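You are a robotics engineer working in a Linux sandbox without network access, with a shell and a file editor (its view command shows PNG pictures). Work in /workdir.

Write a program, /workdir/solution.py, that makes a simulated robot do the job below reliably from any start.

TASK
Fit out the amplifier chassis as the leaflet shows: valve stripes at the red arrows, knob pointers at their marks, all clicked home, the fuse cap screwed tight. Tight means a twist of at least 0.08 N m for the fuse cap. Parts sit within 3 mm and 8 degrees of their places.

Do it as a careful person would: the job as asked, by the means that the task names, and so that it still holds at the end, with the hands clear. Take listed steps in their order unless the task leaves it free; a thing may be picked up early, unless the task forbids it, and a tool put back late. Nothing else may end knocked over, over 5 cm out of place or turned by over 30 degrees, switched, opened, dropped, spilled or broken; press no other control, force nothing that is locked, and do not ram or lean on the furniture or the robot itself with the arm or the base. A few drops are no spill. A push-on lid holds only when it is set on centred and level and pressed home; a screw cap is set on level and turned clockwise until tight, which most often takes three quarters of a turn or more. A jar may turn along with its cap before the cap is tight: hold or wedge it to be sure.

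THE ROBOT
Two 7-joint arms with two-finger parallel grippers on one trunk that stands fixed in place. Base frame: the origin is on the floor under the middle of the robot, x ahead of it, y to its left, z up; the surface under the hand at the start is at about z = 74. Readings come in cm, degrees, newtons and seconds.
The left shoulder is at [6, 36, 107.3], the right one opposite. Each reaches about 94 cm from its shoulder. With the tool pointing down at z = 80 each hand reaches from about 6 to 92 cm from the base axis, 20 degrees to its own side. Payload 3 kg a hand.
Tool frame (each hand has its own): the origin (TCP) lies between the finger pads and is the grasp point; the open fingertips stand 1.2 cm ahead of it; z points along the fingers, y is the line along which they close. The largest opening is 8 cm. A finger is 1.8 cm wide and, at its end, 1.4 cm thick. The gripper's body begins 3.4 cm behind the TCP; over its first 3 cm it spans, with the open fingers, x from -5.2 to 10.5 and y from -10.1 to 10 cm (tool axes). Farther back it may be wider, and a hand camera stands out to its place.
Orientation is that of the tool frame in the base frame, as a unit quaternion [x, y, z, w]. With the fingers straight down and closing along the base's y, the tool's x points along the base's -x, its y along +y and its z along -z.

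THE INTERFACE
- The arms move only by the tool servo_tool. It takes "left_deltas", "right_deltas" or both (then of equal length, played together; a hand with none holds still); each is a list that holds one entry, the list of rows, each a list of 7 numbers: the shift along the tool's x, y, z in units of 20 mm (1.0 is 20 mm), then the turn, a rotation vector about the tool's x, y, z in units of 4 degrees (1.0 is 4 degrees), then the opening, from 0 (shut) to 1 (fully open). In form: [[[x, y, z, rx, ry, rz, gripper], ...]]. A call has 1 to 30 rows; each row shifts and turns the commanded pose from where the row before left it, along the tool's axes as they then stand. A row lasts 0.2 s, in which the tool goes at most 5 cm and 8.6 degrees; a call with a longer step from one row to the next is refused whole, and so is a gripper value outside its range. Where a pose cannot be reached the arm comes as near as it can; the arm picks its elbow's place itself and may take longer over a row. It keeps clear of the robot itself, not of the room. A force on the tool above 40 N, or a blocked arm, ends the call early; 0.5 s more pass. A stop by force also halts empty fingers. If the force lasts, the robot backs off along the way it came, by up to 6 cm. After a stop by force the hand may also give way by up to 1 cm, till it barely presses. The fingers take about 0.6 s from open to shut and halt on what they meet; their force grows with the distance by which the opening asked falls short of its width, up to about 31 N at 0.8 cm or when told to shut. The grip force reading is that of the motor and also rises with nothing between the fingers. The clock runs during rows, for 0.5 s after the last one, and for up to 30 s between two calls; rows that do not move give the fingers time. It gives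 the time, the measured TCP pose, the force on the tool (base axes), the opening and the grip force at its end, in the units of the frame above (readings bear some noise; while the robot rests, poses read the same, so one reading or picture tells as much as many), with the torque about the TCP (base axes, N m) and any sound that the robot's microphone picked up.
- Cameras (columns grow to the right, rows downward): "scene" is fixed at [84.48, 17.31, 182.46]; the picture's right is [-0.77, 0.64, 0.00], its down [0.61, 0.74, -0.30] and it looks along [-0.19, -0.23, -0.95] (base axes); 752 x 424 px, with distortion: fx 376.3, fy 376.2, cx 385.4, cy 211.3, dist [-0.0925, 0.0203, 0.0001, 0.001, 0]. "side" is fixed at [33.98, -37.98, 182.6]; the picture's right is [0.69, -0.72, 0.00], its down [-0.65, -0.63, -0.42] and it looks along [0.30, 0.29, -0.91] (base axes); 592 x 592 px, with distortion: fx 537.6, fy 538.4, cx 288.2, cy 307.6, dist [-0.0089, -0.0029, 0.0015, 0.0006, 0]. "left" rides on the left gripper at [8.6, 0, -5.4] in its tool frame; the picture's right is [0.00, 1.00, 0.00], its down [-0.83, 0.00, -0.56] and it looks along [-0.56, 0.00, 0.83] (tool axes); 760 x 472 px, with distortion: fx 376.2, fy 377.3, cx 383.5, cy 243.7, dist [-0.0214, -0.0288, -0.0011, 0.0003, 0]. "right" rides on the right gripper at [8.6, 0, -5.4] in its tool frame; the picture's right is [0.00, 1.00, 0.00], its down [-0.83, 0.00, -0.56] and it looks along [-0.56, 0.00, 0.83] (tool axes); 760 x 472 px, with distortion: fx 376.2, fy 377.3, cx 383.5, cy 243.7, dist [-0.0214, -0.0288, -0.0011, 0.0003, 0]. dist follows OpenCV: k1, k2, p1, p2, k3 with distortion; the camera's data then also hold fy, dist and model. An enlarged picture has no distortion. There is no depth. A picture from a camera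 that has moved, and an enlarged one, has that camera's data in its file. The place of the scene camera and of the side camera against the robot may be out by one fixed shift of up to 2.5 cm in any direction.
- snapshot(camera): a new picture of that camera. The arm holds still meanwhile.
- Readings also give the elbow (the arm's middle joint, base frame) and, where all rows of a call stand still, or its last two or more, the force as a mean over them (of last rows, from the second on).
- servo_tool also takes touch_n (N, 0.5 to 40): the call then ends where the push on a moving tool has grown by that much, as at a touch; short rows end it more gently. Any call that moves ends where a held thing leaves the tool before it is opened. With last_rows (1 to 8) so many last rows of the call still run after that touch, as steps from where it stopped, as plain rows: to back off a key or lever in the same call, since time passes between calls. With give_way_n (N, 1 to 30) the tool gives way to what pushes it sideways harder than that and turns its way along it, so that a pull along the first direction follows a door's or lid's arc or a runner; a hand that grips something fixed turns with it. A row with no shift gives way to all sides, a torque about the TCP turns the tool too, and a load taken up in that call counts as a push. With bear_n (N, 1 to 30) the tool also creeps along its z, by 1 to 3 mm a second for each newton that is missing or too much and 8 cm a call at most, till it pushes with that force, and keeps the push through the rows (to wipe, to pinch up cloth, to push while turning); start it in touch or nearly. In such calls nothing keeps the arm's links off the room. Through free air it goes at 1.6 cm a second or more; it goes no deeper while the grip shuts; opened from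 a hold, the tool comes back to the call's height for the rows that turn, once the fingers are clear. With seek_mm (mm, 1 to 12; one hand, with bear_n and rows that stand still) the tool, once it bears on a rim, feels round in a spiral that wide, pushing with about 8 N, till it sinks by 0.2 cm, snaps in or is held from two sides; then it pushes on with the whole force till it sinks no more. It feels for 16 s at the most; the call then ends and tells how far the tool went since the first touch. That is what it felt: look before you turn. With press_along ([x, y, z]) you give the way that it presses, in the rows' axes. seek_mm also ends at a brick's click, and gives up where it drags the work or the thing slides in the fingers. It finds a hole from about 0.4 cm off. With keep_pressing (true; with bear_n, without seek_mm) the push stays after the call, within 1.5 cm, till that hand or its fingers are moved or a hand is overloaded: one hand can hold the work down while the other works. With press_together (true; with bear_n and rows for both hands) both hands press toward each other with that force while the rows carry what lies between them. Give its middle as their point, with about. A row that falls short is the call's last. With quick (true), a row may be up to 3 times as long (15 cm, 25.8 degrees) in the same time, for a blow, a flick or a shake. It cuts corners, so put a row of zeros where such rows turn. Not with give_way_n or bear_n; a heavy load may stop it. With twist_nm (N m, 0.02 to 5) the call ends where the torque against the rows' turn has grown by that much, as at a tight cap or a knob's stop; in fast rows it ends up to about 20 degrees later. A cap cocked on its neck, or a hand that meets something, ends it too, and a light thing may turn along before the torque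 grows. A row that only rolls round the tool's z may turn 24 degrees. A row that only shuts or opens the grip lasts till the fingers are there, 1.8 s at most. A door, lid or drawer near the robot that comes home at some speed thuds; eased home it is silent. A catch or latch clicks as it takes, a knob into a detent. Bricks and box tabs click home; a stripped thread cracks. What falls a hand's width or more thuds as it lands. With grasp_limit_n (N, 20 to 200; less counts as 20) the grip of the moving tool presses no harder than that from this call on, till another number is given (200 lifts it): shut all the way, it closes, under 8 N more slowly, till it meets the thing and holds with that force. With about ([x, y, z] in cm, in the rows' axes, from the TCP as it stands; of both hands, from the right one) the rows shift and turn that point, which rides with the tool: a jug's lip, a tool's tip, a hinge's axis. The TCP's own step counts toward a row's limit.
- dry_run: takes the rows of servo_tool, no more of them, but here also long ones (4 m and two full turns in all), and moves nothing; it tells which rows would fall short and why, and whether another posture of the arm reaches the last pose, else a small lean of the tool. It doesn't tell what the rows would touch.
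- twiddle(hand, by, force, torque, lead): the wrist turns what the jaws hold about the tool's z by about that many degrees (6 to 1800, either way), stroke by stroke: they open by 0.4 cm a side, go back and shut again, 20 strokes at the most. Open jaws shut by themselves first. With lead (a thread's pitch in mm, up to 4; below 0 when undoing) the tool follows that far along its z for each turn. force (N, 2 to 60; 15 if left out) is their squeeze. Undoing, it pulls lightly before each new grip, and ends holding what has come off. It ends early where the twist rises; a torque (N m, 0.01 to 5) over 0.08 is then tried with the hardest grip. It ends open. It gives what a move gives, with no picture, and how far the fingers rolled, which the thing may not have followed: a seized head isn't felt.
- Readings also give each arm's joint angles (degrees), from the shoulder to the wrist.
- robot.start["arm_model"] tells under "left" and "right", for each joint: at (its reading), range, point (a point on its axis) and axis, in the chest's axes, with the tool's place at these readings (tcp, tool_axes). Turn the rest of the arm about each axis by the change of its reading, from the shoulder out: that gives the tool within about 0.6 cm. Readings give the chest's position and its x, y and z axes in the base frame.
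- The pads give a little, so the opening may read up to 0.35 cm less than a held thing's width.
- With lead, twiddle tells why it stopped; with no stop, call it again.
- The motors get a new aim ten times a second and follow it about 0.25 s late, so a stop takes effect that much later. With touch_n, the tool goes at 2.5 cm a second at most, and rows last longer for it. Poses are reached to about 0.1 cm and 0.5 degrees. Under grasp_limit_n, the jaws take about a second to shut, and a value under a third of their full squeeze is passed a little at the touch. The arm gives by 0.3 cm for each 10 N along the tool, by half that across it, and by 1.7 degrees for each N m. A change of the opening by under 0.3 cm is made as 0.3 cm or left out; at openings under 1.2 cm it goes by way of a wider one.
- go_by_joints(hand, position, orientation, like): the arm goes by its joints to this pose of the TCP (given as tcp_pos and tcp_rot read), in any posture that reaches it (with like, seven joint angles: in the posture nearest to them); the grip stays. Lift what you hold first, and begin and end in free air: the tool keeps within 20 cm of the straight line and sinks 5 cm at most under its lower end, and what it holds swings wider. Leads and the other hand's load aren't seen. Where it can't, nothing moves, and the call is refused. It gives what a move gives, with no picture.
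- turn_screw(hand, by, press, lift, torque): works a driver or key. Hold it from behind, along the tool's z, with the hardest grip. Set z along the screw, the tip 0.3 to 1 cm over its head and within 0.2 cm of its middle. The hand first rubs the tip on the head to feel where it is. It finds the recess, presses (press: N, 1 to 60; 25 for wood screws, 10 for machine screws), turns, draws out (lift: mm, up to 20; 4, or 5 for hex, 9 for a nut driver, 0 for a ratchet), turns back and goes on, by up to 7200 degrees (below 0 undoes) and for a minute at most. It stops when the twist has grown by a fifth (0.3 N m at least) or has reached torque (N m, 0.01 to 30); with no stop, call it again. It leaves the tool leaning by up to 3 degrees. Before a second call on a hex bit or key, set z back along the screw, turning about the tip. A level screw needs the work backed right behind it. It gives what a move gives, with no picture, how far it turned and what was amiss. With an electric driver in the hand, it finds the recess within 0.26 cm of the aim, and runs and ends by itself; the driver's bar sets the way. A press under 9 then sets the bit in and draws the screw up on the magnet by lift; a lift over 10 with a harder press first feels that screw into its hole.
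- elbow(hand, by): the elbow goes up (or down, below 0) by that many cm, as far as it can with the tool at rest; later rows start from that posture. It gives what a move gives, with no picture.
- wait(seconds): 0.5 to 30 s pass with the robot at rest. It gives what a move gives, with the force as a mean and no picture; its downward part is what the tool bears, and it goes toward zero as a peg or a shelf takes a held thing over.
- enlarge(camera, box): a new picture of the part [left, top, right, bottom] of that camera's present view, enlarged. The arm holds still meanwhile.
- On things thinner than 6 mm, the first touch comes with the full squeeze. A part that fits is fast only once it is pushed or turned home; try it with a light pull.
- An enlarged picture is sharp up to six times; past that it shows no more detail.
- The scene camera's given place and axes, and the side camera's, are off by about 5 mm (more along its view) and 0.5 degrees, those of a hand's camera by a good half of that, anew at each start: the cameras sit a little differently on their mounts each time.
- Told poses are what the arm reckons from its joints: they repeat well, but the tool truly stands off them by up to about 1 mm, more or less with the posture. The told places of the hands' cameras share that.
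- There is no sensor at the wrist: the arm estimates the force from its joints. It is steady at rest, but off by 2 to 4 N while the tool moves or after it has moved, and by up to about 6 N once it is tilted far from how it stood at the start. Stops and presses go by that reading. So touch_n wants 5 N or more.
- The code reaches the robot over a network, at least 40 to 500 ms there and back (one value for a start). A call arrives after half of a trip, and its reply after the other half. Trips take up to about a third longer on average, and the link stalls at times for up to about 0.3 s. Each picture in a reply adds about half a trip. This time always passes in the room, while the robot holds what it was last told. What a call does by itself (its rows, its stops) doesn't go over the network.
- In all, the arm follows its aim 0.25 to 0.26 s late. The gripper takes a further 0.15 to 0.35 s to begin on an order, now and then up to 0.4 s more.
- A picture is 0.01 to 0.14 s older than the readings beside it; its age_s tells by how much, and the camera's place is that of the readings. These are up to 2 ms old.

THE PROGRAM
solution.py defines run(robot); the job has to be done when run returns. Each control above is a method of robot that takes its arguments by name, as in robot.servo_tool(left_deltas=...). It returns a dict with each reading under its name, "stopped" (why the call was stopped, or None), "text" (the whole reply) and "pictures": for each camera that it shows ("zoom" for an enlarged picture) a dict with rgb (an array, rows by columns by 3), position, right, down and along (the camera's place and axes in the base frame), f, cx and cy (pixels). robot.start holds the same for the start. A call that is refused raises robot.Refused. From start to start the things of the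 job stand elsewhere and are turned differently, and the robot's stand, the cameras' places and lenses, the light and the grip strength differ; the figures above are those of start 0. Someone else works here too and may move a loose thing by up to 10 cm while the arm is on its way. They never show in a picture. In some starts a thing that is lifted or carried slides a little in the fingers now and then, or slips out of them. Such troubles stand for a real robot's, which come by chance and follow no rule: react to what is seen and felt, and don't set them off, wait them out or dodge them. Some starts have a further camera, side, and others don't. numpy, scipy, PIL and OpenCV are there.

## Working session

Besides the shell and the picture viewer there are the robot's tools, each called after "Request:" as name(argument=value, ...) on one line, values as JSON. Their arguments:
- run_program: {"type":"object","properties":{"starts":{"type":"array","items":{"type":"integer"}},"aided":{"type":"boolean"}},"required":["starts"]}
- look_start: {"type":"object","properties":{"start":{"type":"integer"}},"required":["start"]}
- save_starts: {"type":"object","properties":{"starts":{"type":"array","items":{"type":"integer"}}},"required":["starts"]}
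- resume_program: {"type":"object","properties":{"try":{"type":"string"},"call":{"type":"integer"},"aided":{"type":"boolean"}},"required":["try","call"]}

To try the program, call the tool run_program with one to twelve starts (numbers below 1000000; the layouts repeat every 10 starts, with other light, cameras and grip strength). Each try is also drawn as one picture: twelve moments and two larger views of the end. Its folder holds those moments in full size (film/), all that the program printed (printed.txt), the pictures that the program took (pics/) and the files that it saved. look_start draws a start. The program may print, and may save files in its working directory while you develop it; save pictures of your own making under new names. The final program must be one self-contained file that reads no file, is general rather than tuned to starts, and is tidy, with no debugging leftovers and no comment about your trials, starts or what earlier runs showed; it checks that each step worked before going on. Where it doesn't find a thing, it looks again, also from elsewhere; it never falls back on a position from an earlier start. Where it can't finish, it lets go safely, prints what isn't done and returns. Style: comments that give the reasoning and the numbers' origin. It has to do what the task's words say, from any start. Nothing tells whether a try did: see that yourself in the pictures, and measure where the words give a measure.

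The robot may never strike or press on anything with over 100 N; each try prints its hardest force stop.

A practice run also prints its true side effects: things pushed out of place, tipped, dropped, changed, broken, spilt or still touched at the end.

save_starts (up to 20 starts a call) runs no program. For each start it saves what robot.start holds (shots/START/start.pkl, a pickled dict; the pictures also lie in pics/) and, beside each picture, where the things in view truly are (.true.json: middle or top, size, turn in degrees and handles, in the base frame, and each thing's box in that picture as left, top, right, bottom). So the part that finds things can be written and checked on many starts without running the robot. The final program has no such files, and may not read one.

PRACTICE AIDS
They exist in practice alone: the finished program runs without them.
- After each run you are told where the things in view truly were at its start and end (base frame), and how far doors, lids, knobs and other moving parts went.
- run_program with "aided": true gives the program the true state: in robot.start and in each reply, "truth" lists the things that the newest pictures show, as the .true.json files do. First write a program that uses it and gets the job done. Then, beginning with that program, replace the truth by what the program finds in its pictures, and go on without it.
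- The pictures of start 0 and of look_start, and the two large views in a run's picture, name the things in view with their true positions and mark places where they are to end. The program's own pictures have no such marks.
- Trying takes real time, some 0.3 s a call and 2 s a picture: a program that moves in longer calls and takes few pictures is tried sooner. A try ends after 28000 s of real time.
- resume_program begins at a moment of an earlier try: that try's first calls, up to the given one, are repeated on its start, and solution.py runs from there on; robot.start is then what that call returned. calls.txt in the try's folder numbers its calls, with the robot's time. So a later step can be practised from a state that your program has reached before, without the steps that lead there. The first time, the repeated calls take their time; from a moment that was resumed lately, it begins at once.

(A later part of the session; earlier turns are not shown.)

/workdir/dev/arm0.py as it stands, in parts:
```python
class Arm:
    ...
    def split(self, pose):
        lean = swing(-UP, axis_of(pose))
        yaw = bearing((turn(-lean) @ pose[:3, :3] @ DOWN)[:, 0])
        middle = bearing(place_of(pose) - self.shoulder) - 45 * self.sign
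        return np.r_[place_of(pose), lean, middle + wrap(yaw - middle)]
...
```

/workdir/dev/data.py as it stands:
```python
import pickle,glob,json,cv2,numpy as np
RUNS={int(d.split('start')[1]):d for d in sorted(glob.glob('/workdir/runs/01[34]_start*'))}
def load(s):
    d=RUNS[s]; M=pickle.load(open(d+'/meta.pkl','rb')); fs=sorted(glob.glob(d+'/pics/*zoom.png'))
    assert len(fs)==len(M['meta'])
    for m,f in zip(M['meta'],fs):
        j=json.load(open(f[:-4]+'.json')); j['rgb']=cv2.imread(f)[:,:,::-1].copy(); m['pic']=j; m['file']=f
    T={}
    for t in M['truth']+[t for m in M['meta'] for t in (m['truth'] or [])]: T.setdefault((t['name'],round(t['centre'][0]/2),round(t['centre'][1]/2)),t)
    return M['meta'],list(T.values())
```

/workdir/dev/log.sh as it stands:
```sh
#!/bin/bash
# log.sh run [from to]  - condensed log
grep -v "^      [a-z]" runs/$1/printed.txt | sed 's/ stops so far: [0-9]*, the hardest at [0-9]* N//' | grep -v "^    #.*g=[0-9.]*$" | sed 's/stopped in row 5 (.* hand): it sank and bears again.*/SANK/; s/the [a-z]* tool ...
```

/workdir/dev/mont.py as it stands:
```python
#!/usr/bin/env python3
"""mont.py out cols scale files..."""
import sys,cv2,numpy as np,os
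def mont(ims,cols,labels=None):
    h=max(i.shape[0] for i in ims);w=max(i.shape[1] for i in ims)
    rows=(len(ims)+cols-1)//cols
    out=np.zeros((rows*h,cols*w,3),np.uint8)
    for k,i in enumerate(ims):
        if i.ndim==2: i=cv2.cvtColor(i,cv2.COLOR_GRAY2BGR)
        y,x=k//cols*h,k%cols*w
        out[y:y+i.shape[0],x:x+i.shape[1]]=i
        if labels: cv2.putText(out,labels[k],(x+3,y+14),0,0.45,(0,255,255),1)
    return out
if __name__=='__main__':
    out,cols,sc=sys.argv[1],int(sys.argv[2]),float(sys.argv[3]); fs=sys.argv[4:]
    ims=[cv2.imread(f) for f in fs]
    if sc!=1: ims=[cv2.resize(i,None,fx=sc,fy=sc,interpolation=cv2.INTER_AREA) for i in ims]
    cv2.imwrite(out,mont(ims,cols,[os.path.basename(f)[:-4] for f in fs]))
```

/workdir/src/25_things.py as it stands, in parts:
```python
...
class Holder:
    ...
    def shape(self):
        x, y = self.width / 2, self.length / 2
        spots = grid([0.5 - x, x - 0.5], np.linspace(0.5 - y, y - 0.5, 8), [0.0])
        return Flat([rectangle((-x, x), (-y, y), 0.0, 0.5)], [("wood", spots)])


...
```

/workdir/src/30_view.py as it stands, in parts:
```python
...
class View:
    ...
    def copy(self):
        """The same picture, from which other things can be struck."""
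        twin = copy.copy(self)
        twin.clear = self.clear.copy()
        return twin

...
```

View /workdir/start0/pics/000_scene.png

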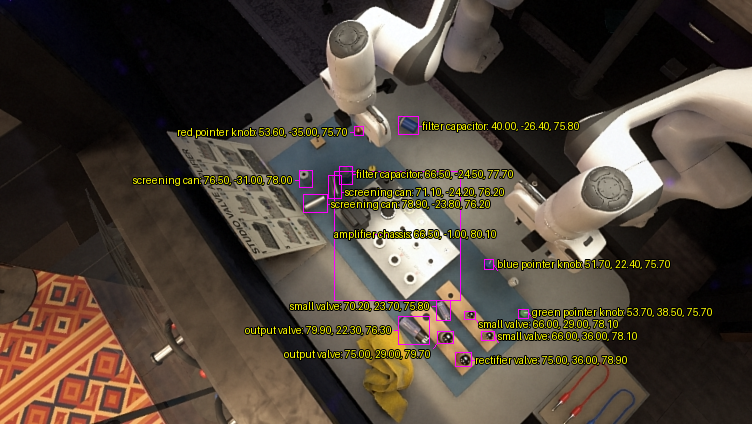

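```bash
cd /workdir && W=200 dev/log.sh 015_start2 | awk '/=== 11/{f=1} f' | grep -v "^ hover\|^ chassis" | sed -n 1,110p
```

```text
=== 11 fuse #854 t=2559 real=2133
 study #854-859 fuse views 2 score 0.94 [ 71.03 -40.05 76.39] tilt 0.0/-79 spin -3.4 moved [0.1 0.03 0. ] | [71.0, -40.0, 76.4] tilt 0 yaw -90.0
 move #859 right cost 6.3 lean 0/0 w 0.6 op 2.6 from [ 71.03 -40.05 78.29] to [ 63.89 -14.59 82.91] SEAT
 gripped #864 o=0.5 hold [-0.09 -0. 1.85]
 held #867 score 0.95 shift [ 0.49 -0.05 0.74] turn [-0.07 20.69 -0. ] hold [ 0.4 -0.05 2.59] world [ 63.73 -15.07 83.69] | [63.9, -14.5, 84.4] tilt 0 yaw -47.0
 held #869 score 0.90 shift [-0.04 -0.02 -0.03] turn [-0.05 0.43 0.02] hold [ 0.35 -0.07 2.57] world [ 63.98 -14.52 84.44] | [64.0, -14.3, 85.3] tilt 21 yaw -45.0
 #871 t=2604 r seek4.0,10.0 p=[63.31, -14.31, 83.1] F=[-0.8, -0.7, 1.8] o=0.48 g=30.6 went: [-0.44, 0.69, -1.74] SANK
 study #874-876 fuse views 2 score 0.62 [ 63.57 -13.58 80.79] tilt 19.4/-109 spin 41.4 moved [-0.02 0.17 0.2 ] off seat [-0.33 1.01 -0.23] | [62.8, -13.4, 79.7] tilt 90 yaw -49.0
 study #876-880 fuse views 2 score 0.81 [ 63.41 -13.64 80.64] tilt 48.7/-59 spin 40.9 moved [-0.16 -0.06 -0.14] | [62.8, -13.4, 79.7] tilt 90 yaw -49.0
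 move #880 right cost 29.0 lean 8/45 w 0.6 op 2.6 from [ 63.91 -14.6 82.06] to [ 63.83 -14.93 82.77] SEAT
Trouble: the fuse isn't between the fingers as it should be.
found 18 #895 t=2656 real=2194 chassis [71.5 -1.09 79.3 ] tilt 0.1/90 spin -0.0 holders 3
 study #895-900 fuse views 2 score 0.76 [62.35 1.04 79.53] tilt 99.5/93 spin -0.5 moved [ 0.12 0.24 -0.37] 
Trouble: the fuse can't be taken.
 study #902-907 fuse views 2 score 0.76 [62.32 1.02 79.4 ] tilt 94.1/91 spin -0.1 moved [-0.04 -0.02 -0.13] 
Trouble: the fuse can't be taken.
 study #909-914 fuse views 2 score 0.78 [62.14 1.46 78.76] tilt 68.4/85 spin 15.9 moved [-0.18 0.44 -0.64] 
Trouble: the fuse can't be taken.
Trouble: the fuse isn't where it was.
found 18 #936 t=2760 real=2242 chassis [71.5 -1.09 79.3 ] tilt 0.1/90 spin -0.0 holders 3
 study #936-940 fuse views 2 score 0.46 [77.48 16.86 75. ] tilt 79.8/86 spin -0.6 moved [-0.21 -0.08 -0.51] 
Trouble: the fuse can't be taken.
 study #942-948 fuse views 3 score 0.47 [77.81 17.94 74.82] tilt 30.7/102 spin 19.1 moved [ 0.33 1.08 -0.18] 
Trouble: the fuse can't be taken.
 study #950-954 fuse views 2 score 0.59 [77.79 17.4 74.46] tilt 67.3/95 spin 23.0 moved [-0.01 -0.54 -0.35] 
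Trouble: the fuse can't be taken.
 study #956-960 fuse views 2 score 0.62 [77.73 17.11 74.99] tilt 73.2/89 spin 15.4 moved [-0.06 -0.29 0.53] 
Trouble: the fuse can't be taken.
=== 12 fuse cap #960 t=2818 real=2270
 study #960-966 fuse cap views 2 score 0.81 [ 65.31 -50.44 75.23] tilt 4.6/139 spin -4.0 moved [0.16 0. 0.16] 
 move #966 right cost 6.7 lean 5/0 w 2.3 op 4.3 from [ 65.25 -50.39 76.11] to [ 63.89 -14.59 82.78] SEAT
 gripped #972 o=2.29 hold [ 0.01 -0. 0.87]
 held #975 score 0.51 shift [ 0.06 -0. -0.04] turn [-0. 1.67 -0. ] hold [ 0.07 -0. 0.84] world [ 63.81 -14.67 85.06] 
 #977 t=2882 r seek4.0,8.0 p=[63.95, -14.5, 83.12] F=[-6.2, 0.3, 10.9] o=2.25 g=31.5 went: [0.0, 0.0, -0.04]
 #978 t=2888 r {'hand': 'right', 'by': 45.0, 'force': 15.0, 'torque': 0.15, 'lead': 1.5} p=[64.04, -14.58, 82.81] F=[-2.0, -0.1, 2.6] o=3.57 g=0.0 fingers rolled: 45.0 strokes: 1
 #980 t=2897 r {'hand': 'right', 'by': 45.0, 'force': 15.0, 'torque': 0.15, 'lead': 1.5} p=[63.9, -14.49, 82.82] F=[-0.2, -0.4, 2.3] o=3.61 g=0.1 fingers rolled: 45.0 strokes: 1
 #982 t=2905 r {'hand': 'right', 'by': 45.0, 'force': 15.0, 'torque': 0.15, 'lead': 1.5} p=[64.0, -14.55, 82.81] F=[-1.1, 0.6, 1.9] o=3.76 g=0.1 fingers rolled: 45.0 strokes: 1
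 #984 t=2914 r {'hand': 'right', 'by': 45.0, 'force': 15.0, 'torque': 0.15, 'lead': 1.5} p=[63.92, -14.51, 82.76] F=[-0.8, -0.8, 1.8] o=3.74 g=0.1 fingers rolled: 45.0 strokes: 1
 #986 t=2922 r {'hand': 'right', 'by': 45.0, 'force': 15.0, 'torque': 0.15, 'lead': 1.5} p=[63.99, -14.53, 82.76] F=[-1.0, 0.0, 2.3] o=3.57 g=0.0 fingers rolled: 45.0 strokes: 1
 #988 t=2931 r {'hand': 'right', 'by': 45.0, 'force': 15.0, 'torque': 0.15, 'lead': 1.5} p=[63.92, -14.51, 82.69] F=[-1.5, -0.1, 1.1] o=3.61 g=0.0 fingers rolled: 45.0 strokes: 1
 #990 t=2939 r {'hand': 'right', 'by': 45.0, 'force': 15.0, 'torque': 0.15, 'lead': 1.5} p=[63.88, -14.48, 82.7] F=[-1.3, -0.3, 2.9] o=3.76 g=0.0 fingers rolled: 45.0 strokes: 1
 #992 t=2948 r {'hand': 'right', 'by': 45.0, 'force': 15.0, 'torque': 0.15, 'lead': 1.5} p=[64.01, -14.57, 82.76] F=[-0.9, 0.4, 1.4] o=3.74 g=0.0 fingers rolled: 45.0 strokes: 1
 #994 t=2956 r {'hand': 'right', 'by': 45.0, 'force': 15.0, 'torque': 0.15, 'lead': 1.5} p=[63.92, -14.46, 82.67] F=[-0.9, -0.4, 1.1] o=3.57 g=0.1 fingers rolled: 45.0 strokes: 1
 #996 t=2965 r {'hand': 'right', 'by': 45.0, 'force': 15.0, 'torque': 0.15, 'lead': 1.5} p=[63.91, -14.51, 82.68] F=[-1.9, 1.0, 1.7] o=3.61 g=0.0 fingers rolled: 45.0 strokes: 1
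 #998 t=2974 r {'hand': 'right', 'by': 45.0, 'force': 15.0, 'torque': 0.15, 'lead': 1.5} p=[63.98, -14.56, 82.68] F=[0.3, -1.0, 2.0] o=3.76 g=0.0 fingers rolled: 45.0 strokes: 1
 #1000 t=2982 r {'hand': 'right', 'by': 45.0, 'force': 15.0, 'torque': 0.15, 'lead': 1.5} p=[64.01, -14.54, 82.64] F=[-0.3, 0.5, 2.1] o=3.74 g=0.0 fingers rolled: 45.0 strokes: 1
 #1002 t=2991 r {'hand': 'right', 'by': 45.0, 'force': 15.0, 'torque': 0.15, 'lead': 1.5} p=[63.94, -14.47, 82.64] F=[-0.8, -0.2, 2.0] o=3.57 g=0.0 fingers rolled: 45.0 strokes: 1
 #1004 t=2999 r {'hand': 'right', 'by': 45.0, 'force': 15.0, 'torque': 0.15, 'lead': 1.5} p=[63.97, -14.53, 82.59] F=[-0.5, -0.3, 2.4] o=3.63 g=0.0 fingers rolled: 45.0 strokes: 1
 #1006 t=3008 r {'hand': 'right', 'by': 45.0, 'force': 15.0, 'torque': 0.15, 'lead': 1.5} p=[63.96, -14.51, 82.57] F=[-0.5, -0.1, 2.3] o=3.76 g=0.0 fingers rolled: 45.0 strokes: 1
 #1008 t=3024 r {'hand': 'right', 'by': 45.0, 'force': 15.0, 'torque': 0.15, 'lead': 1.5} p=[63.95, -14.5, 82.59] F=[-0.5, 0.0, 0.3] o=3.65 g=0.1 fingers rolled: 28.0 strokes: 2 stopped: the twist at 
 #1010 t=3038 r {'hand': 'right', 'by': 45.0, 'force': 15.0, 'torque': 0.15, 'lead': 1.5} p=[63.97, -14.5, 82.58] F=[-1.4, -0.2, 1.7] o=3.61 g=0.1 fingers rolled: 2.0 strokes: 2 stopped: the twist at 
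 study #1014-1016 fuse cap views 2 score 0.57 [ 64.01 -14.55 82.01] tilt 3.4/90 spin 44.3 moved [ 0.09 -0.06 0.26] off seat [0.11 0.03 0.1 ] 
=== 13 red knob #1016 t=3049 real=2474
 study #1016-1021 red knob views 2 score 0.88 [ 53.35 -33.54 75.11] tilt 89.9/-174 spin 95.1 moved [ 0.05 0.04 -0.01] | [53.3, -33.5, 75.1] tilt 90 yaw 96.0
 move #1021 right cost 52.9 lean 10/10 w 2.3 op 4.3 from [ 52.77 -33.76 75.99] to [ 59.4 -20.96 76.82] 
 gripped #1026 o=2.14 hold [-0.6 -0. 0.92]
 held #1029 score 0.86 shift [-0.06 -0. 0. ] turn [0. 0.86 0.01] hold [-0.66 -0. 0.92] world [ 60.07 -20.81 77.35] | [60.1, -20.8, 77.3] tilt 91 yaw 91.0
 #1031 t=3086 r {'touch_n': 5.0} p=[59.29, -20.99, 76.87] F=[-1.2, -1.2, 2.0] o=2.12 g=31.2 TOUCH
 study #1033-1037 red knob views 2 score 0.88 [ 60.08 -21.02 75.9 ] tilt 90.0/-179 spin 90.7 moved [ 0.12 -0.18 -0.07] | [60.1, -21.0, 75.9] tilt 90 yaw 90.0
 move #1037 left cost 32.0 lean 38/52 w 2.3 op 4.3 from [ 59.02 -21.03 76.51] to [59.5 27.61 76.76] 
 gripped #1044 o=2.18 hold [-0.48 0. 1.17]
 held #1048 score 0.93 shift [-0. -0. 0.02] turn [ 0. -0.34 0. ] hold [-0.49 -0. 1.19] world [59.62 28.22 77.06] | [59.6, 28.2, 77.1] tilt 0 yaw -23.0
 #1050 t=3140 l {'touch_n': 5.0} p=[59.48, 27.56, 76.75] F=[-1.2, 4.2, 2.2] o=2.18 g=31.0 TOUCH
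 study #1052-1057 red knob views 2 score 0.97 [59.37 28.07 75.7 ] tilt 0.0/180 spin 65.2 marked True moved [ 0.01 -0.13 0.06] | [59.4, 28.2, 75.7] tilt 0 yaw -23.0
 move #1057 left cost 6.6 lean 8/7 w 2.3 op 4.3 from [59.37 28.07 76.3 ] to [64.21 11.91 81.19] SEAT
 gripped #1063 o=2.21 hold [-0.03 -0. 0.57]
 held #1066 score 0.95 shift [-0.03 0.03 -0.04] turn [-0.02 -0.57 -0. ] hold [-0.06 0.03 0.54] world [64.13 11.86 82.97] | [64.1, 11.9, 83.0] tilt 0 yaw -88.0
 #1068 t=3185 l seek4.0,28.0 p=[64.16, 11.97, 81.1] F=[-3.0, 0.3, 3.2] o=2.18 g=31.7 went: [-0.07, 0.0, -0.11] heard: snap SANK
 study #1071-1074 red knob views 2 score 0.96 [64.25 11.92 80.57] tilt 2.8/56 spin -6.7 marked True moved [ 0.06 -0.03 0.01] off seat [ 0.04 0.01 -0.02] | [64.2, 12.0, 80.6] tilt 0 yaw -92.0
 move #1074 right cost 5.5 lean 8/8 w 2.3 op 4.3 from [64.22 11.99 81.66] to [64.15 11.94 81.68] SEAT
 gripped #1081 o=2.16 hold [-0.05 -0. 1.12]
 study #1085-1087 red knob views 2 score 0.92 [64.27 11.97 80.55] tilt 4.0/16 spin -1.1 marked True moved [-0.09 0.02 0.02] off seat [ 0.06 0.06 -0.04] | [64.2, 12.0, 80.6] tilt 0 yaw -92.0
=== 14 blue knob #1087 t=3231 real=2584
 study #1087-1093 blue knob views 2 score 0.89 [56.34 19.72 75.7 ] tilt 0.0/-26 spin 139.5 marked True moved [ 0.05 0.02 -0. ] | [56.3, 19.8, 75.7] tilt 0 yaw 50.0
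 move #1093 left cost 8.9 lean 8/7 w 2.3 op 3.1 from [56.4 19.69 76.8 ] to [64.14 6.6 81.69] SEAT
 gripped #1098 o=2.16 hold [-0.09 0. 1.04]
 held #1101 score 0.81 shift [-0. -0. 0.03] turn [-0.02 0.28 -0. ] hold [-0.09 -0. 1.07] world [64.19 6.62 82.91] | [64.2, 6.7, 82.9] tilt 1 yaw -90.0
 #1103 t=3279 l seek4.0,28.0 p=[64.18, 6.68, 81.61] F=[-0.5, -0.2, 1.0] o=2.14 g=31.3 went: [-0.04, 0.04, -0.11] heard: snap SANK
 study #1106-1109 blue knob views 2 score 0.90 [64.25 6.61 80.56] tilt 2.9/-153 spin 1.2 marked True moved [ 0.02 -0.08 0.03] off seat [ 0.05 -0.01 -0.03] | [64.2, 6.7, 80.6] tilt 0 yaw -91.0
=== 15 green knob #1109 t=3290 real=2618
 study #1109-1113 green knob views 2 score 0.96 [60.72 33.71 75.7 ] tilt 0.0/-157 spin 115.0 marked True moved [ 0.01 0.03 -0. ] | [60.7, 33.8, 75.7] tilt 0 yaw 27.0
 move #1113 left cost 7.2 lean 7/8 w 2.3 op 3.1 from [60.72 33.71 76.3 ] to [64.2 1.31 81.2 ] SEAT
 gripped #1118 o=2.23 hold [-0.07 0. 0.56]
 held #1121 score 0.97 shift [-0.07 0.05 -0.02] turn [-0.03 -0. -0. ] hold [-0.14 0.05 0.54] world [64.14 1.33 82.86] | [64.2, 1.4, 82.9] tilt 0 yaw -87.0
 #1123 t=3328 l seek4.0,28.0 p=[64.2, 1.37, 81.1] F=[-2.2, 0.8, 1.6] o=2.23 g=30.9 went: [-0.03, 0.06, -0.97] heard: snap SANK
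 study #1126-1129 green knob views 2 score 0.97 [64.25 1.34 80.51] tilt 1.1/-79 spin 5.2 marked True moved [ 0.11 0.03 -0.04] off seat [ 0.04 0.03 -0.09] | [64.2, 1.4, 80.6] tilt 0 yaw -87.0
 move #1129 right cost 8.1 lean 7/8 w 2.3 op 3.1 from [64.25 1.33 81.11] to [64.2 1.31 81.2 ] SEAT
 gripped #1137 o=2.23 hold [ 0.07 -0. 0.64]
 #1138 t=3366 r p=[64.21, 1.38, 81.18] F=[-0.5, 1.8, 0.8] o=2.23 g=30.5 heard: pop
 #1139 t=3368 r p=[64.26, 1.31, 81.18] F=[-0.7, 0.4, 2.5] o=3.02 g=0.0 heard: snap
 study #1141-1143 green knob views 2 score 0.94 [64.25 1.3 80.58] tilt 3.1/-175 spin -0.1 marked True moved [ 0.02 -0.08 0.05] off seat [ 0.05 -0.01 -0.02] | [64.2, 1.3, 80.6] tilt 0 yaw -92.0
=== 16 yellow knob #1143 t=3377 real=2667
 study #1143-1148 yellow knob views 2 score 0.96 [ 54.57 -27.34 75.22] tilt 23.3/-176 spin -94.5 marked True moved [ 0.04 0.07 -0.01] 
 move #1148 right cost 19.6 lean 7/30 w 2.3 op 4.3 from [ 54.39 -27.34 76.27] to [ 62.56 -28.81 76.73] 
 gripped #1153 o=2.16 hold [-0.25 0. 1.02]
 held #1156 score 0.92 shift [-0.01 -0.02 0.04] turn [ 0.02 -0.84 0.01] hold [-0.26 -0.02 1.06] world [ 62.42 -29.03 77.18] 
 #1158 t=3414 r {'touch_n': 5.0} p=[62.61, -28.76, 76.64] F=[-2.1, -0.6, 5.1] o=2.16 g=31.3 TOUCH
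 study #1160-1164 yellow knob views 2 score 0.93 [ 62.41 -29.04 75.7 ] tilt 0.0/153 spin -41.5 marked True moved [-0.01 -0.03 0.1 ] 
 move #1164 right cost 8.0 lean 0/0 w 2.3 op 3.1 from [ 62.41 -29.04 76.3 ] to [64.2 -3.99 81.2 ] SEAT
 gripped #1170 o=2.23 hold [ 0.04 -0. 0.59]
 held #1173 score 0.92 shift [-0.05 0.01 -0.02] turn [-0.02 -0.53 -0. ] hold [-0. 0.01 0.57] world [64.15 -3.9 82.88] 
 #1175 t=3460 r seek4.0,28.0 p=[64.25, -3.89, 81.14] F=[-0.2, -1.3, 2.3] o=2.23 g=31.2 went: [-0.05, 0.0, -0.11] heard: snap SANK
 study #1178-1180 yellow knob views 2 score 0.95 [64.25 -3.9 80.53] tilt 2.7/117 spin -5.7 marked True moved [-0.01 0. -0.04] off seat [ 0.05 0.09 -0.07] 
 move #1180 left cost 9.1 lean 3/0 w 2.3 op 3.1 from [64.22 -3.85 81.63] to [64.2 -3.99 81.7 ] SEAT
 gripped #1187 o=2.18 hold [-0.05 -0. 1.09]
 study #1191-1193 yellow knob views 2 score 0.98 [64.23 -3.96 80.61] tilt 2.8/171 spin -2.7 marked True moved [-0.01 -0.04 0.08] off seat [0.03 0.02 0.01] 
=== 17 white knob #1193 t=3504 real=2736
 study #1193-1198 white knob views 2 score 0.98 [45.26 28.41 74.9 ] tilt 0.0/107 spin -107.4 marked True moved [ 0.01 0.02 -0. ] 
 move #1198 left cost 15.3 lean 15/15 w 2.3 op 3.1 from [45.32 28.53 75.98] to [64.07 -9.26 81.69] SEAT
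 gripped #1203 o=2.16 hold [-0.13 0. 1.06]
```

```bash
cd /workdir && W=170 dev/log.sh 015_start2 398 860 | grep "held\|===" | head -40; cd runs/015_start2; ls o*held* | tr '\n' ' '; head -c 600 calls.txt; ls pics | head -5; ls
```

```text
=== 6 screening can #398 t=1104 real=770
 held #413 score 0.90 shift [-0.04 -0.02 0.03] turn [ 0.02 -0.18 -0. ] hold [ 0.13 -0.02 2.46] world [69.72 11.48 89.89] | [69.7, 11.5, 90.0] tilt 1 yaw -110.0
=== 7 screening can #422 t=1183 real=822
 held #438 score 0.82 shift [-0.04 -0.07 0.09] turn [-0.02 0.59 0.06] hold [ 0.94 -0.07 0.87] world [ 64.29 -31.61 77.61] | [64.2, -31.6, 77.7] tilt 89 yaw -28.0
 held #455 score 0.99 shift [-0.14 0.01 -0.03] turn [0.02 0.78 0.04] hold [-1.93 0.01 1.37] world [ 61.46 -27.2 79.43] | [61.5, -27.2, 79.5] tilt 1 yaw -57.0
 held #473 score 0.92 shift [-0.09 -0.07 0.04] turn [ 0.13 -0.38 -0.02] hold [ 0.16 -0.07 2.53] world [69.96 5.34 89.8 ] | [69.9, 5.3, 89.9] tilt 0 yaw -176.0
=== 8 screening can #481 t=1351 real=927
 held #494 score 0.57 shift [-0.46 -0. 0.35] turn [ 0.12 -0. -0.06] hold [-0.52 -0. 0.52] world [ 80.94 -29.22 77.23] | [81.2, -29.4, 77.6] tilt 91 yaw 149.0
 held #496 score 0.60 shift [ 0.06 -0.01 0.02] turn [-0.02 -0. 0.06] hold [-0.46 -0.01 0.54] world [ 81.24 -29.39 77.7 ] | [81.5, -29.6, 78.0] tilt 92 yaw 146.0
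 held #514 score 0.84 shift [-0.03 -0.03 -0.21] turn [ 0.08 -17.21 -0.08] hold [ 1.36 -0.03 1.7 ] world [ 77.63 -24.15 79.76] | [77.6, -24.1, 79.6] tilt 180 yaw -80.0
 held #516 score 0.78 shift [ 0.03 -0.01 -0.04] turn [-0.04 0.39 0.02] hold [ 1.39 -0.04 1.66] world [ 77.63 -24.1 79.59] | [77.6, -24.0, 79.4] tilt 163 yaw -80.0
 held #533 score 0.66 shift [0.37 0.01 1.03] turn [-0.08 21.92 -0.02] hold [-0.2 0.01 3.02] world [ 77.58 -23.36 78.73] | [77.4, -22.8, 79.5] tilt 162 yaw 138.0
 held #535 score 0.69 shift [ 0.12 0. -0.08] turn [ 0.02 0.63 -0. ] hold [-0.07 0.01 2.94] world [ 77.82 -23.9 79.72] | [77.5, -23.2, 80.1] tilt 177 yaw 136.0
 held #552 score 0.73 shift [-0.42 -0.02 0.4 ] turn [0.05 2.25 0. ] hold [-0.47 -0.02 2.97] world [69.79 -0.11 89.61] | [69.8, -0.6, 90.0] tilt 180 yaw 110.0
 held #554 score 0.73 shift [-0. -0.01 -0.02] turn [-0.06 1.28 0. ] hold [-0.47 -0.03 2.95] world [69.73 -0.58 89.86] | [69.7, -1.0, 90.2] tilt 178 yaw 109.0
 held #561 score 0.70 shift [-0.07 0.02 -0.01] turn [-0.12 -0.15 0.01] hold [-0.54 -0.01 2.94] world [ 77.6 -24.05 79.54] | [77.7, -24.5, 80.0] tilt 176 yaw 117.0
 held #581 score 0.69 shift [-0.08 0.01 0.11] turn [-0.02 1.63 0. ] hold [-0.15 0.01 2.67] world [69.86 -0.41 89.72] | [69.8, -0.6, 89.8] tilt 179 yaw 86.0
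 held #588 score 0.72 shift [-0.13 -0. 0.05] turn [ 0.05 -0.06 -0. ] hold [-0.28 0. 2.72] world [ 77.65 -23.88 79.45] | [77.6, -24.2, 79.6] tilt 179 yaw 84.0
 held #608 score 0.75 shift [-0.22 -0.02 -0.16] turn [0.05 2.58 0. ] hold [-0.21 -0.02 2.37] world [69.77 -0.3 90.21] | [69.7, -0.5, 90.0] tilt 180 yaw 52.0
 held #615 score 0.74 shift [-0.36 -0. 0.48] turn [0.03 1.5 0. ] hold [-0.57 -0.02 2.86] world [ 77.52 -23.64 79.01] | [77.6, -24.3, 79.4] tilt 178 yaw 58.0
 held #617 score 0.69 shift [ 0.05 -0.01 -0.07] turn [-0.05 -0.37 0. ] hold [-0.51 -0.03 2.79] world [ 77.61 -24.08 79.61] | [77.7, -24.7, 79.9] tilt 177 yaw 58.0
 held #636 score 0.72 shift [-0.04 -0.04 0.05] turn [-0.02 1.2 -0. ] hold [-0.03 -0.04 2.61] world [69.68 -0.58 89.85] | [69.7, -0.7, 89.9] tilt 180 yaw 75.0
 held #643 score 0.66 shift [-0.17 0. 0.08] turn [-0.03 -0.17 0. ] hold [-0.2 -0.04 2.69] world [ 77.46 -23.89 79.47] | [77.5, -24.1, 79.6] tilt 179 yaw 85.0
 held #663 score 0.68 shift [-0.03 0.02 0.09] turn [-0.08 1.32 0. ] hold [0.1 0.02 2.68] world [69.67 -0.45 89.87] | [69.7, -0.6, 90.0] tilt 179 yaw 54.0
 held #670 score 0.70 shift [-0.12 -0.05 0.02] turn [ 0.04 -0.58 -0. ] hold [-0.03 -0.03 2.69] world [ 77.69 -23.95 79.59] | [77.6, -24.1, 79.8] tilt 178 yaw 22.0
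 held #688 score 0.69 shift [-0.09 0.01 0.12] turn [-0.03 1.51 -0. ] hold [-0.05 0.01 2.67] world [69.53 -0.46 89.77] | [69.5, -0.6, 89.9] tilt 179 yaw 33.0
 held #695 score 0.72 shift [ 0.22 -0.02 -0.66] turn [ 0.03 -5.36 0. ] hold [ 0.17 -0.01 2.01] world [ 77.58 -24.28 80.26] | [77.5, -24.1, 79.8] tilt 178 yaw 43.0
 held #697 score 0.67 shift [ 0.09 -0.01 -0.01] turn [0.01 1.51 0. ] hold [ 0.25 -0.02 1.99] world [ 77.64 -24.02 79.58] | [77.6, -23.9, 79.1] tilt 177 yaw 42.0
 held #717 score 0.67 shift [-0.06 -0.02 0.1 ] turn [-0.04 1.69 -0. ] hold [-0.02 -0.02 2.64] world [69.81 -0.52 89.78] | [69.8, -0.7, 89.9] tilt 179 yaw 19.0
=== 9 filter capacitor #721 t=2220 real=1888
 held #738 score 0.70 shift [0.04 0.06 0.03] turn [-0.04 -0.5 0.04] hold [0.67 0.06 1.08] world [59.43 28.15 79.21] | [59.4, 28.2, 79.2] tilt 1 yaw 71.0
 #754 t=2306 l p=[61.53, 20.89, 85.05] F=[-0.5, 1.4, -1.2] o=0.59 g=0.0 stopped in row 9 (left hand): the held thing left the tool
Trouble: the left arm was stopped on its way: stopped in row 9 (left hand): the held thing left the tool
 held #760 score 0.58 shift [-0.11 0.05 0.06] turn [-0.04 -0.41 0. ] hold [-0.12 0.03 2.7 ] world [ 62.3 -37.16 79.55] | [62.5, -37.3, 79.7] tilt 179 yaw 75.0
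 held #789 score 0.76 shift [-0.38 0.04 0.33] turn [0. 1.47 0. ] hold [-0.6 0.04 2.08] world [69.39 -7.12 84.71] | [69.6, -7.0, 85.0] tilt 0 yaw -139.0
 held #791 score 0.80 shift [ 0.11 0.02 -0.11] turn [-0.06 -0.26 -0.01] hold [-0.49 0.06 1.97] world [69.78 -6.83 85.12] | [69.9, -6.7, 85.3] tilt 1 yaw -139.0
=== 10 filter capacitor #798 t=2419 real=2049
 held #813 score 0.81 shift [-0.1 0. 0.01] turn [ 0.07 -0. -0.04] hold [-0.08 0. 0.34] world [ 67.24 -30.15 78.05] | [67.2, -30.2, 78.1] tilt 91 yaw 31.0
 held #829 score 0.79 shift [ 0.04 -0.03 -0.04] turn [ 0.04 -0.06 -0.04] hold [ 1.2 -0.03 1.11] world [ 76.88 -23.85 79.21] | [76.8, -23.8, 79.2] tilt 0 yaw -47.0
 held #847 score 0.87 shift [-0.03 0. -0.02] turn [0.11 0.03 0. ] hold [-0.05 0. 1.73] world [ 69.67 -13.55 85.03] | [69.6, -13.5, 85.0] tilt 0 yaw -124.0
o0094_held.jpg o0116_held.jpg o0158_held.jpg o0179_held.jpg o0199_held.jpg o0220_held.jpg o0242_held.jpg o0259_held.jpg o0275_held.jpg o0295_held.jpg o0312_held.jpg o0352_held.jpg o0354_held.jpg o0372_held.jpg o0390_held.jpg o0413_held.jpg o0438_held.jpg o0455_held.jpg o0473_held.jpg o0494_held.jpg o0496_held.jpg o0514_held.jpg o0516_held.jpg o0533_held.jpg o0535_held.jpg o0552_held.jpg o0554_held.jpg o0561_held.jpg o0581_held.jpg o0588_held.jpg o0608_held.jpg o0615_held.jpg o0617_held.jpg o0636_held.jpg o0643_held.jpg o0663_held.jpg o0670_held.jpg o0688_held.jpg o0695_held.jpg o0697_held.jpg o0717_held.jpg o0738_held.jpg o0760_held.jpg o0789_held.jpg o0791_held.jpg o0813_held.jpg o0829_held.jpg o0847_held.jpg o0867_held.jpg o0869_held.jpg o0975_held.jpg o1029_held.jpg o1048_held.jpg o1066_held.jpg o1101_held.jpg o1121_held.jpg o1156_held.jpg o1173_held.jpg o1207_held.jpg 1 5.3 s servo_tool
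2 8.4 s servo_tool
3 8.6 s enlarge
4 15.0 s servo_tool
5 15.2 s enlarge
6 19.0 s servo_tool
7 19.3 s enlarge
8 24.9 s servo_tool
9 25.1 s enlarge
10 29.5 s servo_tool
11 29.8 s enlarge
12 36.8 s servo_tool
13 37.8 s servo_tool
14 44.5 s servo_tool
15 44.8 s enlarge
16 49.4 s servo_tool
17 49.7 s enlarge
18 52.2 s servo_tool
19 52.5 s enlarge
20 56.9 s servo_tool
21 57.1 s enlarge
22 63.5 s servo_tool
23 63.7 s enlarge
24 67.4 s servo_tool
25 67.6 s enlarge
26 71.1 s servo_tool
27 71.3 s enlarge
28 75.0 s servo_tool
29 75.2 s enlarge
30 78.6 s servo_tool
31 78.8 s enlarge
32 000_left.json
000_left.png
000_right.json
000_right.png
000_scene.json
calls.txt
film
film.png
o0094_held.jpg
o0116_held.jpg
o0151_hover.jpg
o0158_held.jpg
o0179_held.jpg
o0199_held.jpg
o0220_held.jpg
o0242_held.jpg
o0259_held.jpg
o0275_held.jpg
o0295_held.jpg
o0312_held.jpg
o0352_held.jpg
o0354_held.jpg
o0372_held.jpg
o0390_held.jpg
o0413_held.jpg
o0438_held.jpg
o0455_held.jpg
o0473_held.jpg
o0494_held.jpg
o0496_held.jpg
o0514_held.jpg
o0516_held.jpg
o0525_study0.jpg
o0525_study1.jpg
o0527_hover.jpg
o0533_held.jpg
o0535_held.jpg
o0552_held.jpg
o0554_held.jpg
o0561_held.jpg
o0581_held.jpg
o0588_held.jpg
o0602_hover.jpg
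o0608_held.jpg
o0615_held.jpg
o0617_held.jpg
o0636_held.jpg
o0643_held.jpg
o0663_held.jpg
o0670_held.jpg
o0688_held.jpg
o0695_held.jpg
o0697_held.jpg
o0717_held.jpg
o0738_held.jpg
o0760_held.jpg
o0789_held.jpg
o0791_held.jpg
o0813_held.jpg
o0829_held.jpg
o0847_held.jpg
o0867_held.jpg
o0869_held.jpg
o0940_study0.jpg
o0940_study1.jpg
o0948_study0.jpg
o0948_study1.jpg
o0948_study2.jpg
o0954_study0.jpg
o0954_study1.jpg
o0969_hover.jpg
o0975_held.jpg
o1016_study0.jpg
o1016_study1.jpg
o1029_held.jpg
o1048_held.jpg
o1066_held.jpg
o1101_held.jpg
o1121_held.jpg
o1156_held.jpg
o1173_held.jpg
o1207_held.jpg
pics
printed.txt
solution.py
```

```bash
cd /workdir/runs/015_start2 && python3 ../../dev/mont.py ../../pics/a.png 4 0.6 o0413_held.jpg o0455_held.jpg o0494_held.jpg o0514_held.jpg o0552_held.jpg o0789_held.jpg o0847_held.jpg o0867_held.jpg o0199_held.jpg o0975_held.jpg o0352_held.jpg o0220_held.jpg
```

```text
(no output)
```

View /workdir/pics/a.png

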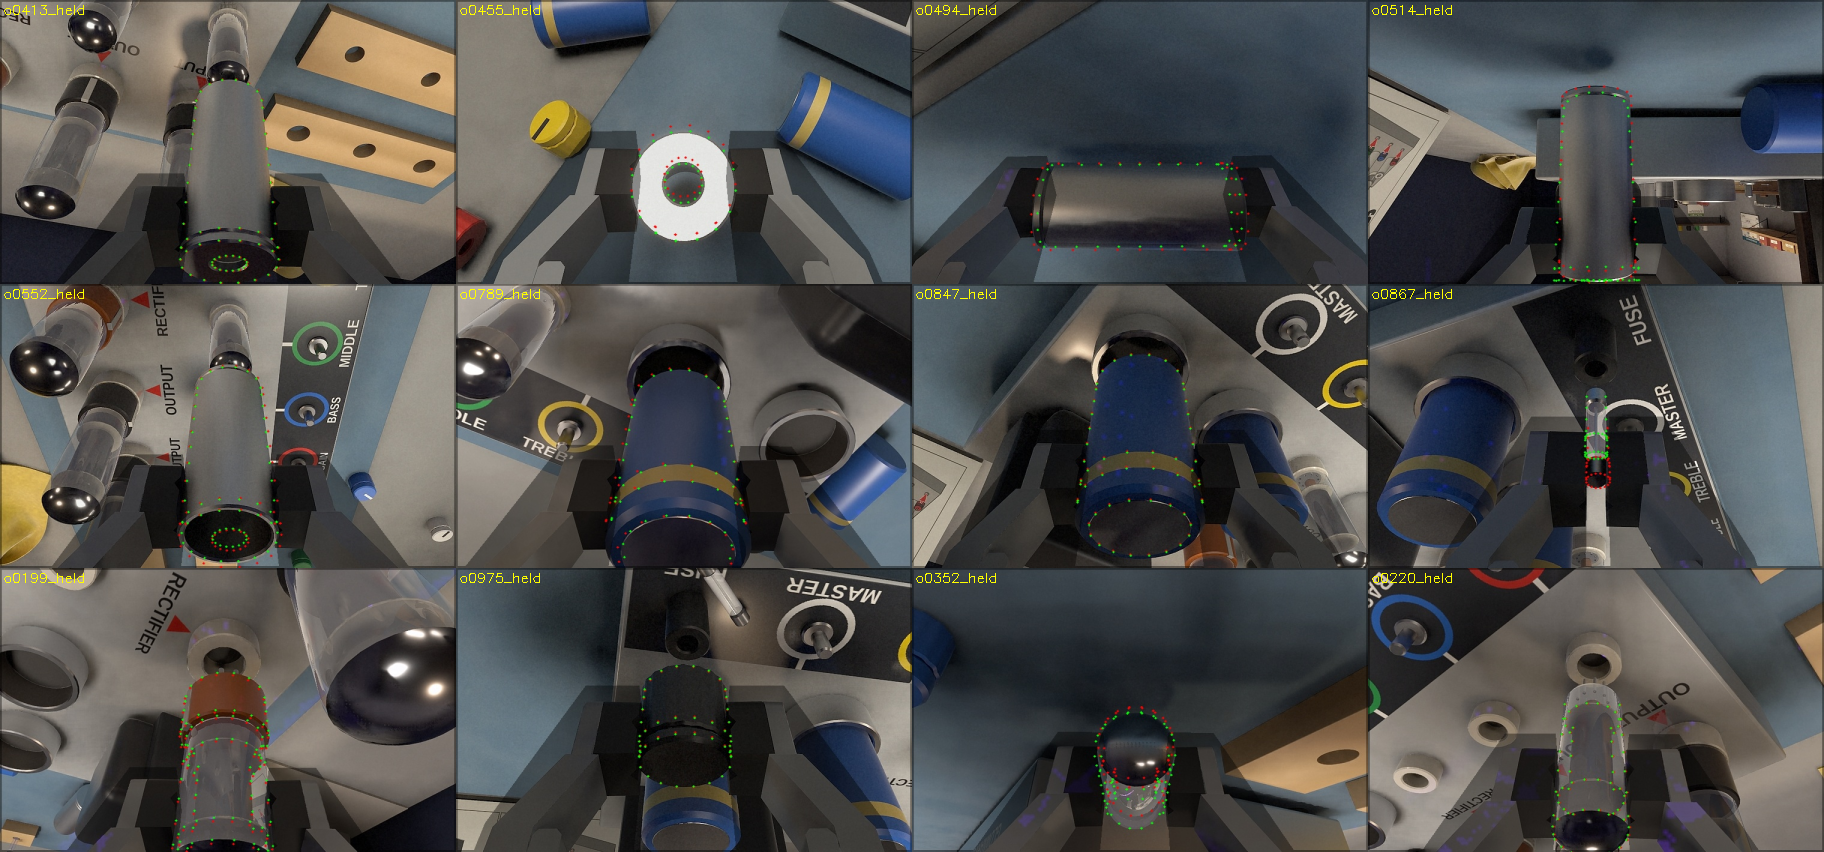

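```bash
cd /workdir && cat > dev/runpics.py <<'E'
exec(open("/workdir/dev/env.py").read())
import json,re
def zooms(run):
    """call number -> picture dict"""
    calls=[l.split() for l in open(f'/workdir/runs/{run}/calls.txt')]
    ns=[int(c[0]) for c in calls if 'enlarge' in c]
    fs=sorted(glob.glob(f'/workdir/runs/{run}/pics/*_zoom.png'),key=lambda f:int(os.path.basename(f).split('_')[0]))
    return dict(zip(ns,fs))
def pic(f):
    d=json.load(open(f[:-3]+'json')); d['rgb']=cv2.imread(f)[:,:,::-1].copy(); return d
E
python3 - <<'E'
exec(open("/workdir/dev/runpics.py").read())
Z=zooms('015_start2'); print(len(Z))
ims=[]
for n,box in ((413,(250,300,520,472)),(494,(150,220,420,440)),(867,(300,150,460,360)),(975,(250,120,520,400)),(199,(250,100,520,300)),(789,(230,260,540,472))):
    im=cv2.imread(Z[n])[box[1]:box[3],box[0]:box[2]]; im=(255*(im/255.)**0.6).astype(np.uint8); k=min(600/im.shape[1],470/im.shape[0]); ims.append(cv2.resize(im,None,fx=k,fy=k,interpolation=cv2.INTER_CUBIC))
cv2.imwrite('pics/a.png',mont(ims,3))
E
```

```text
321
```

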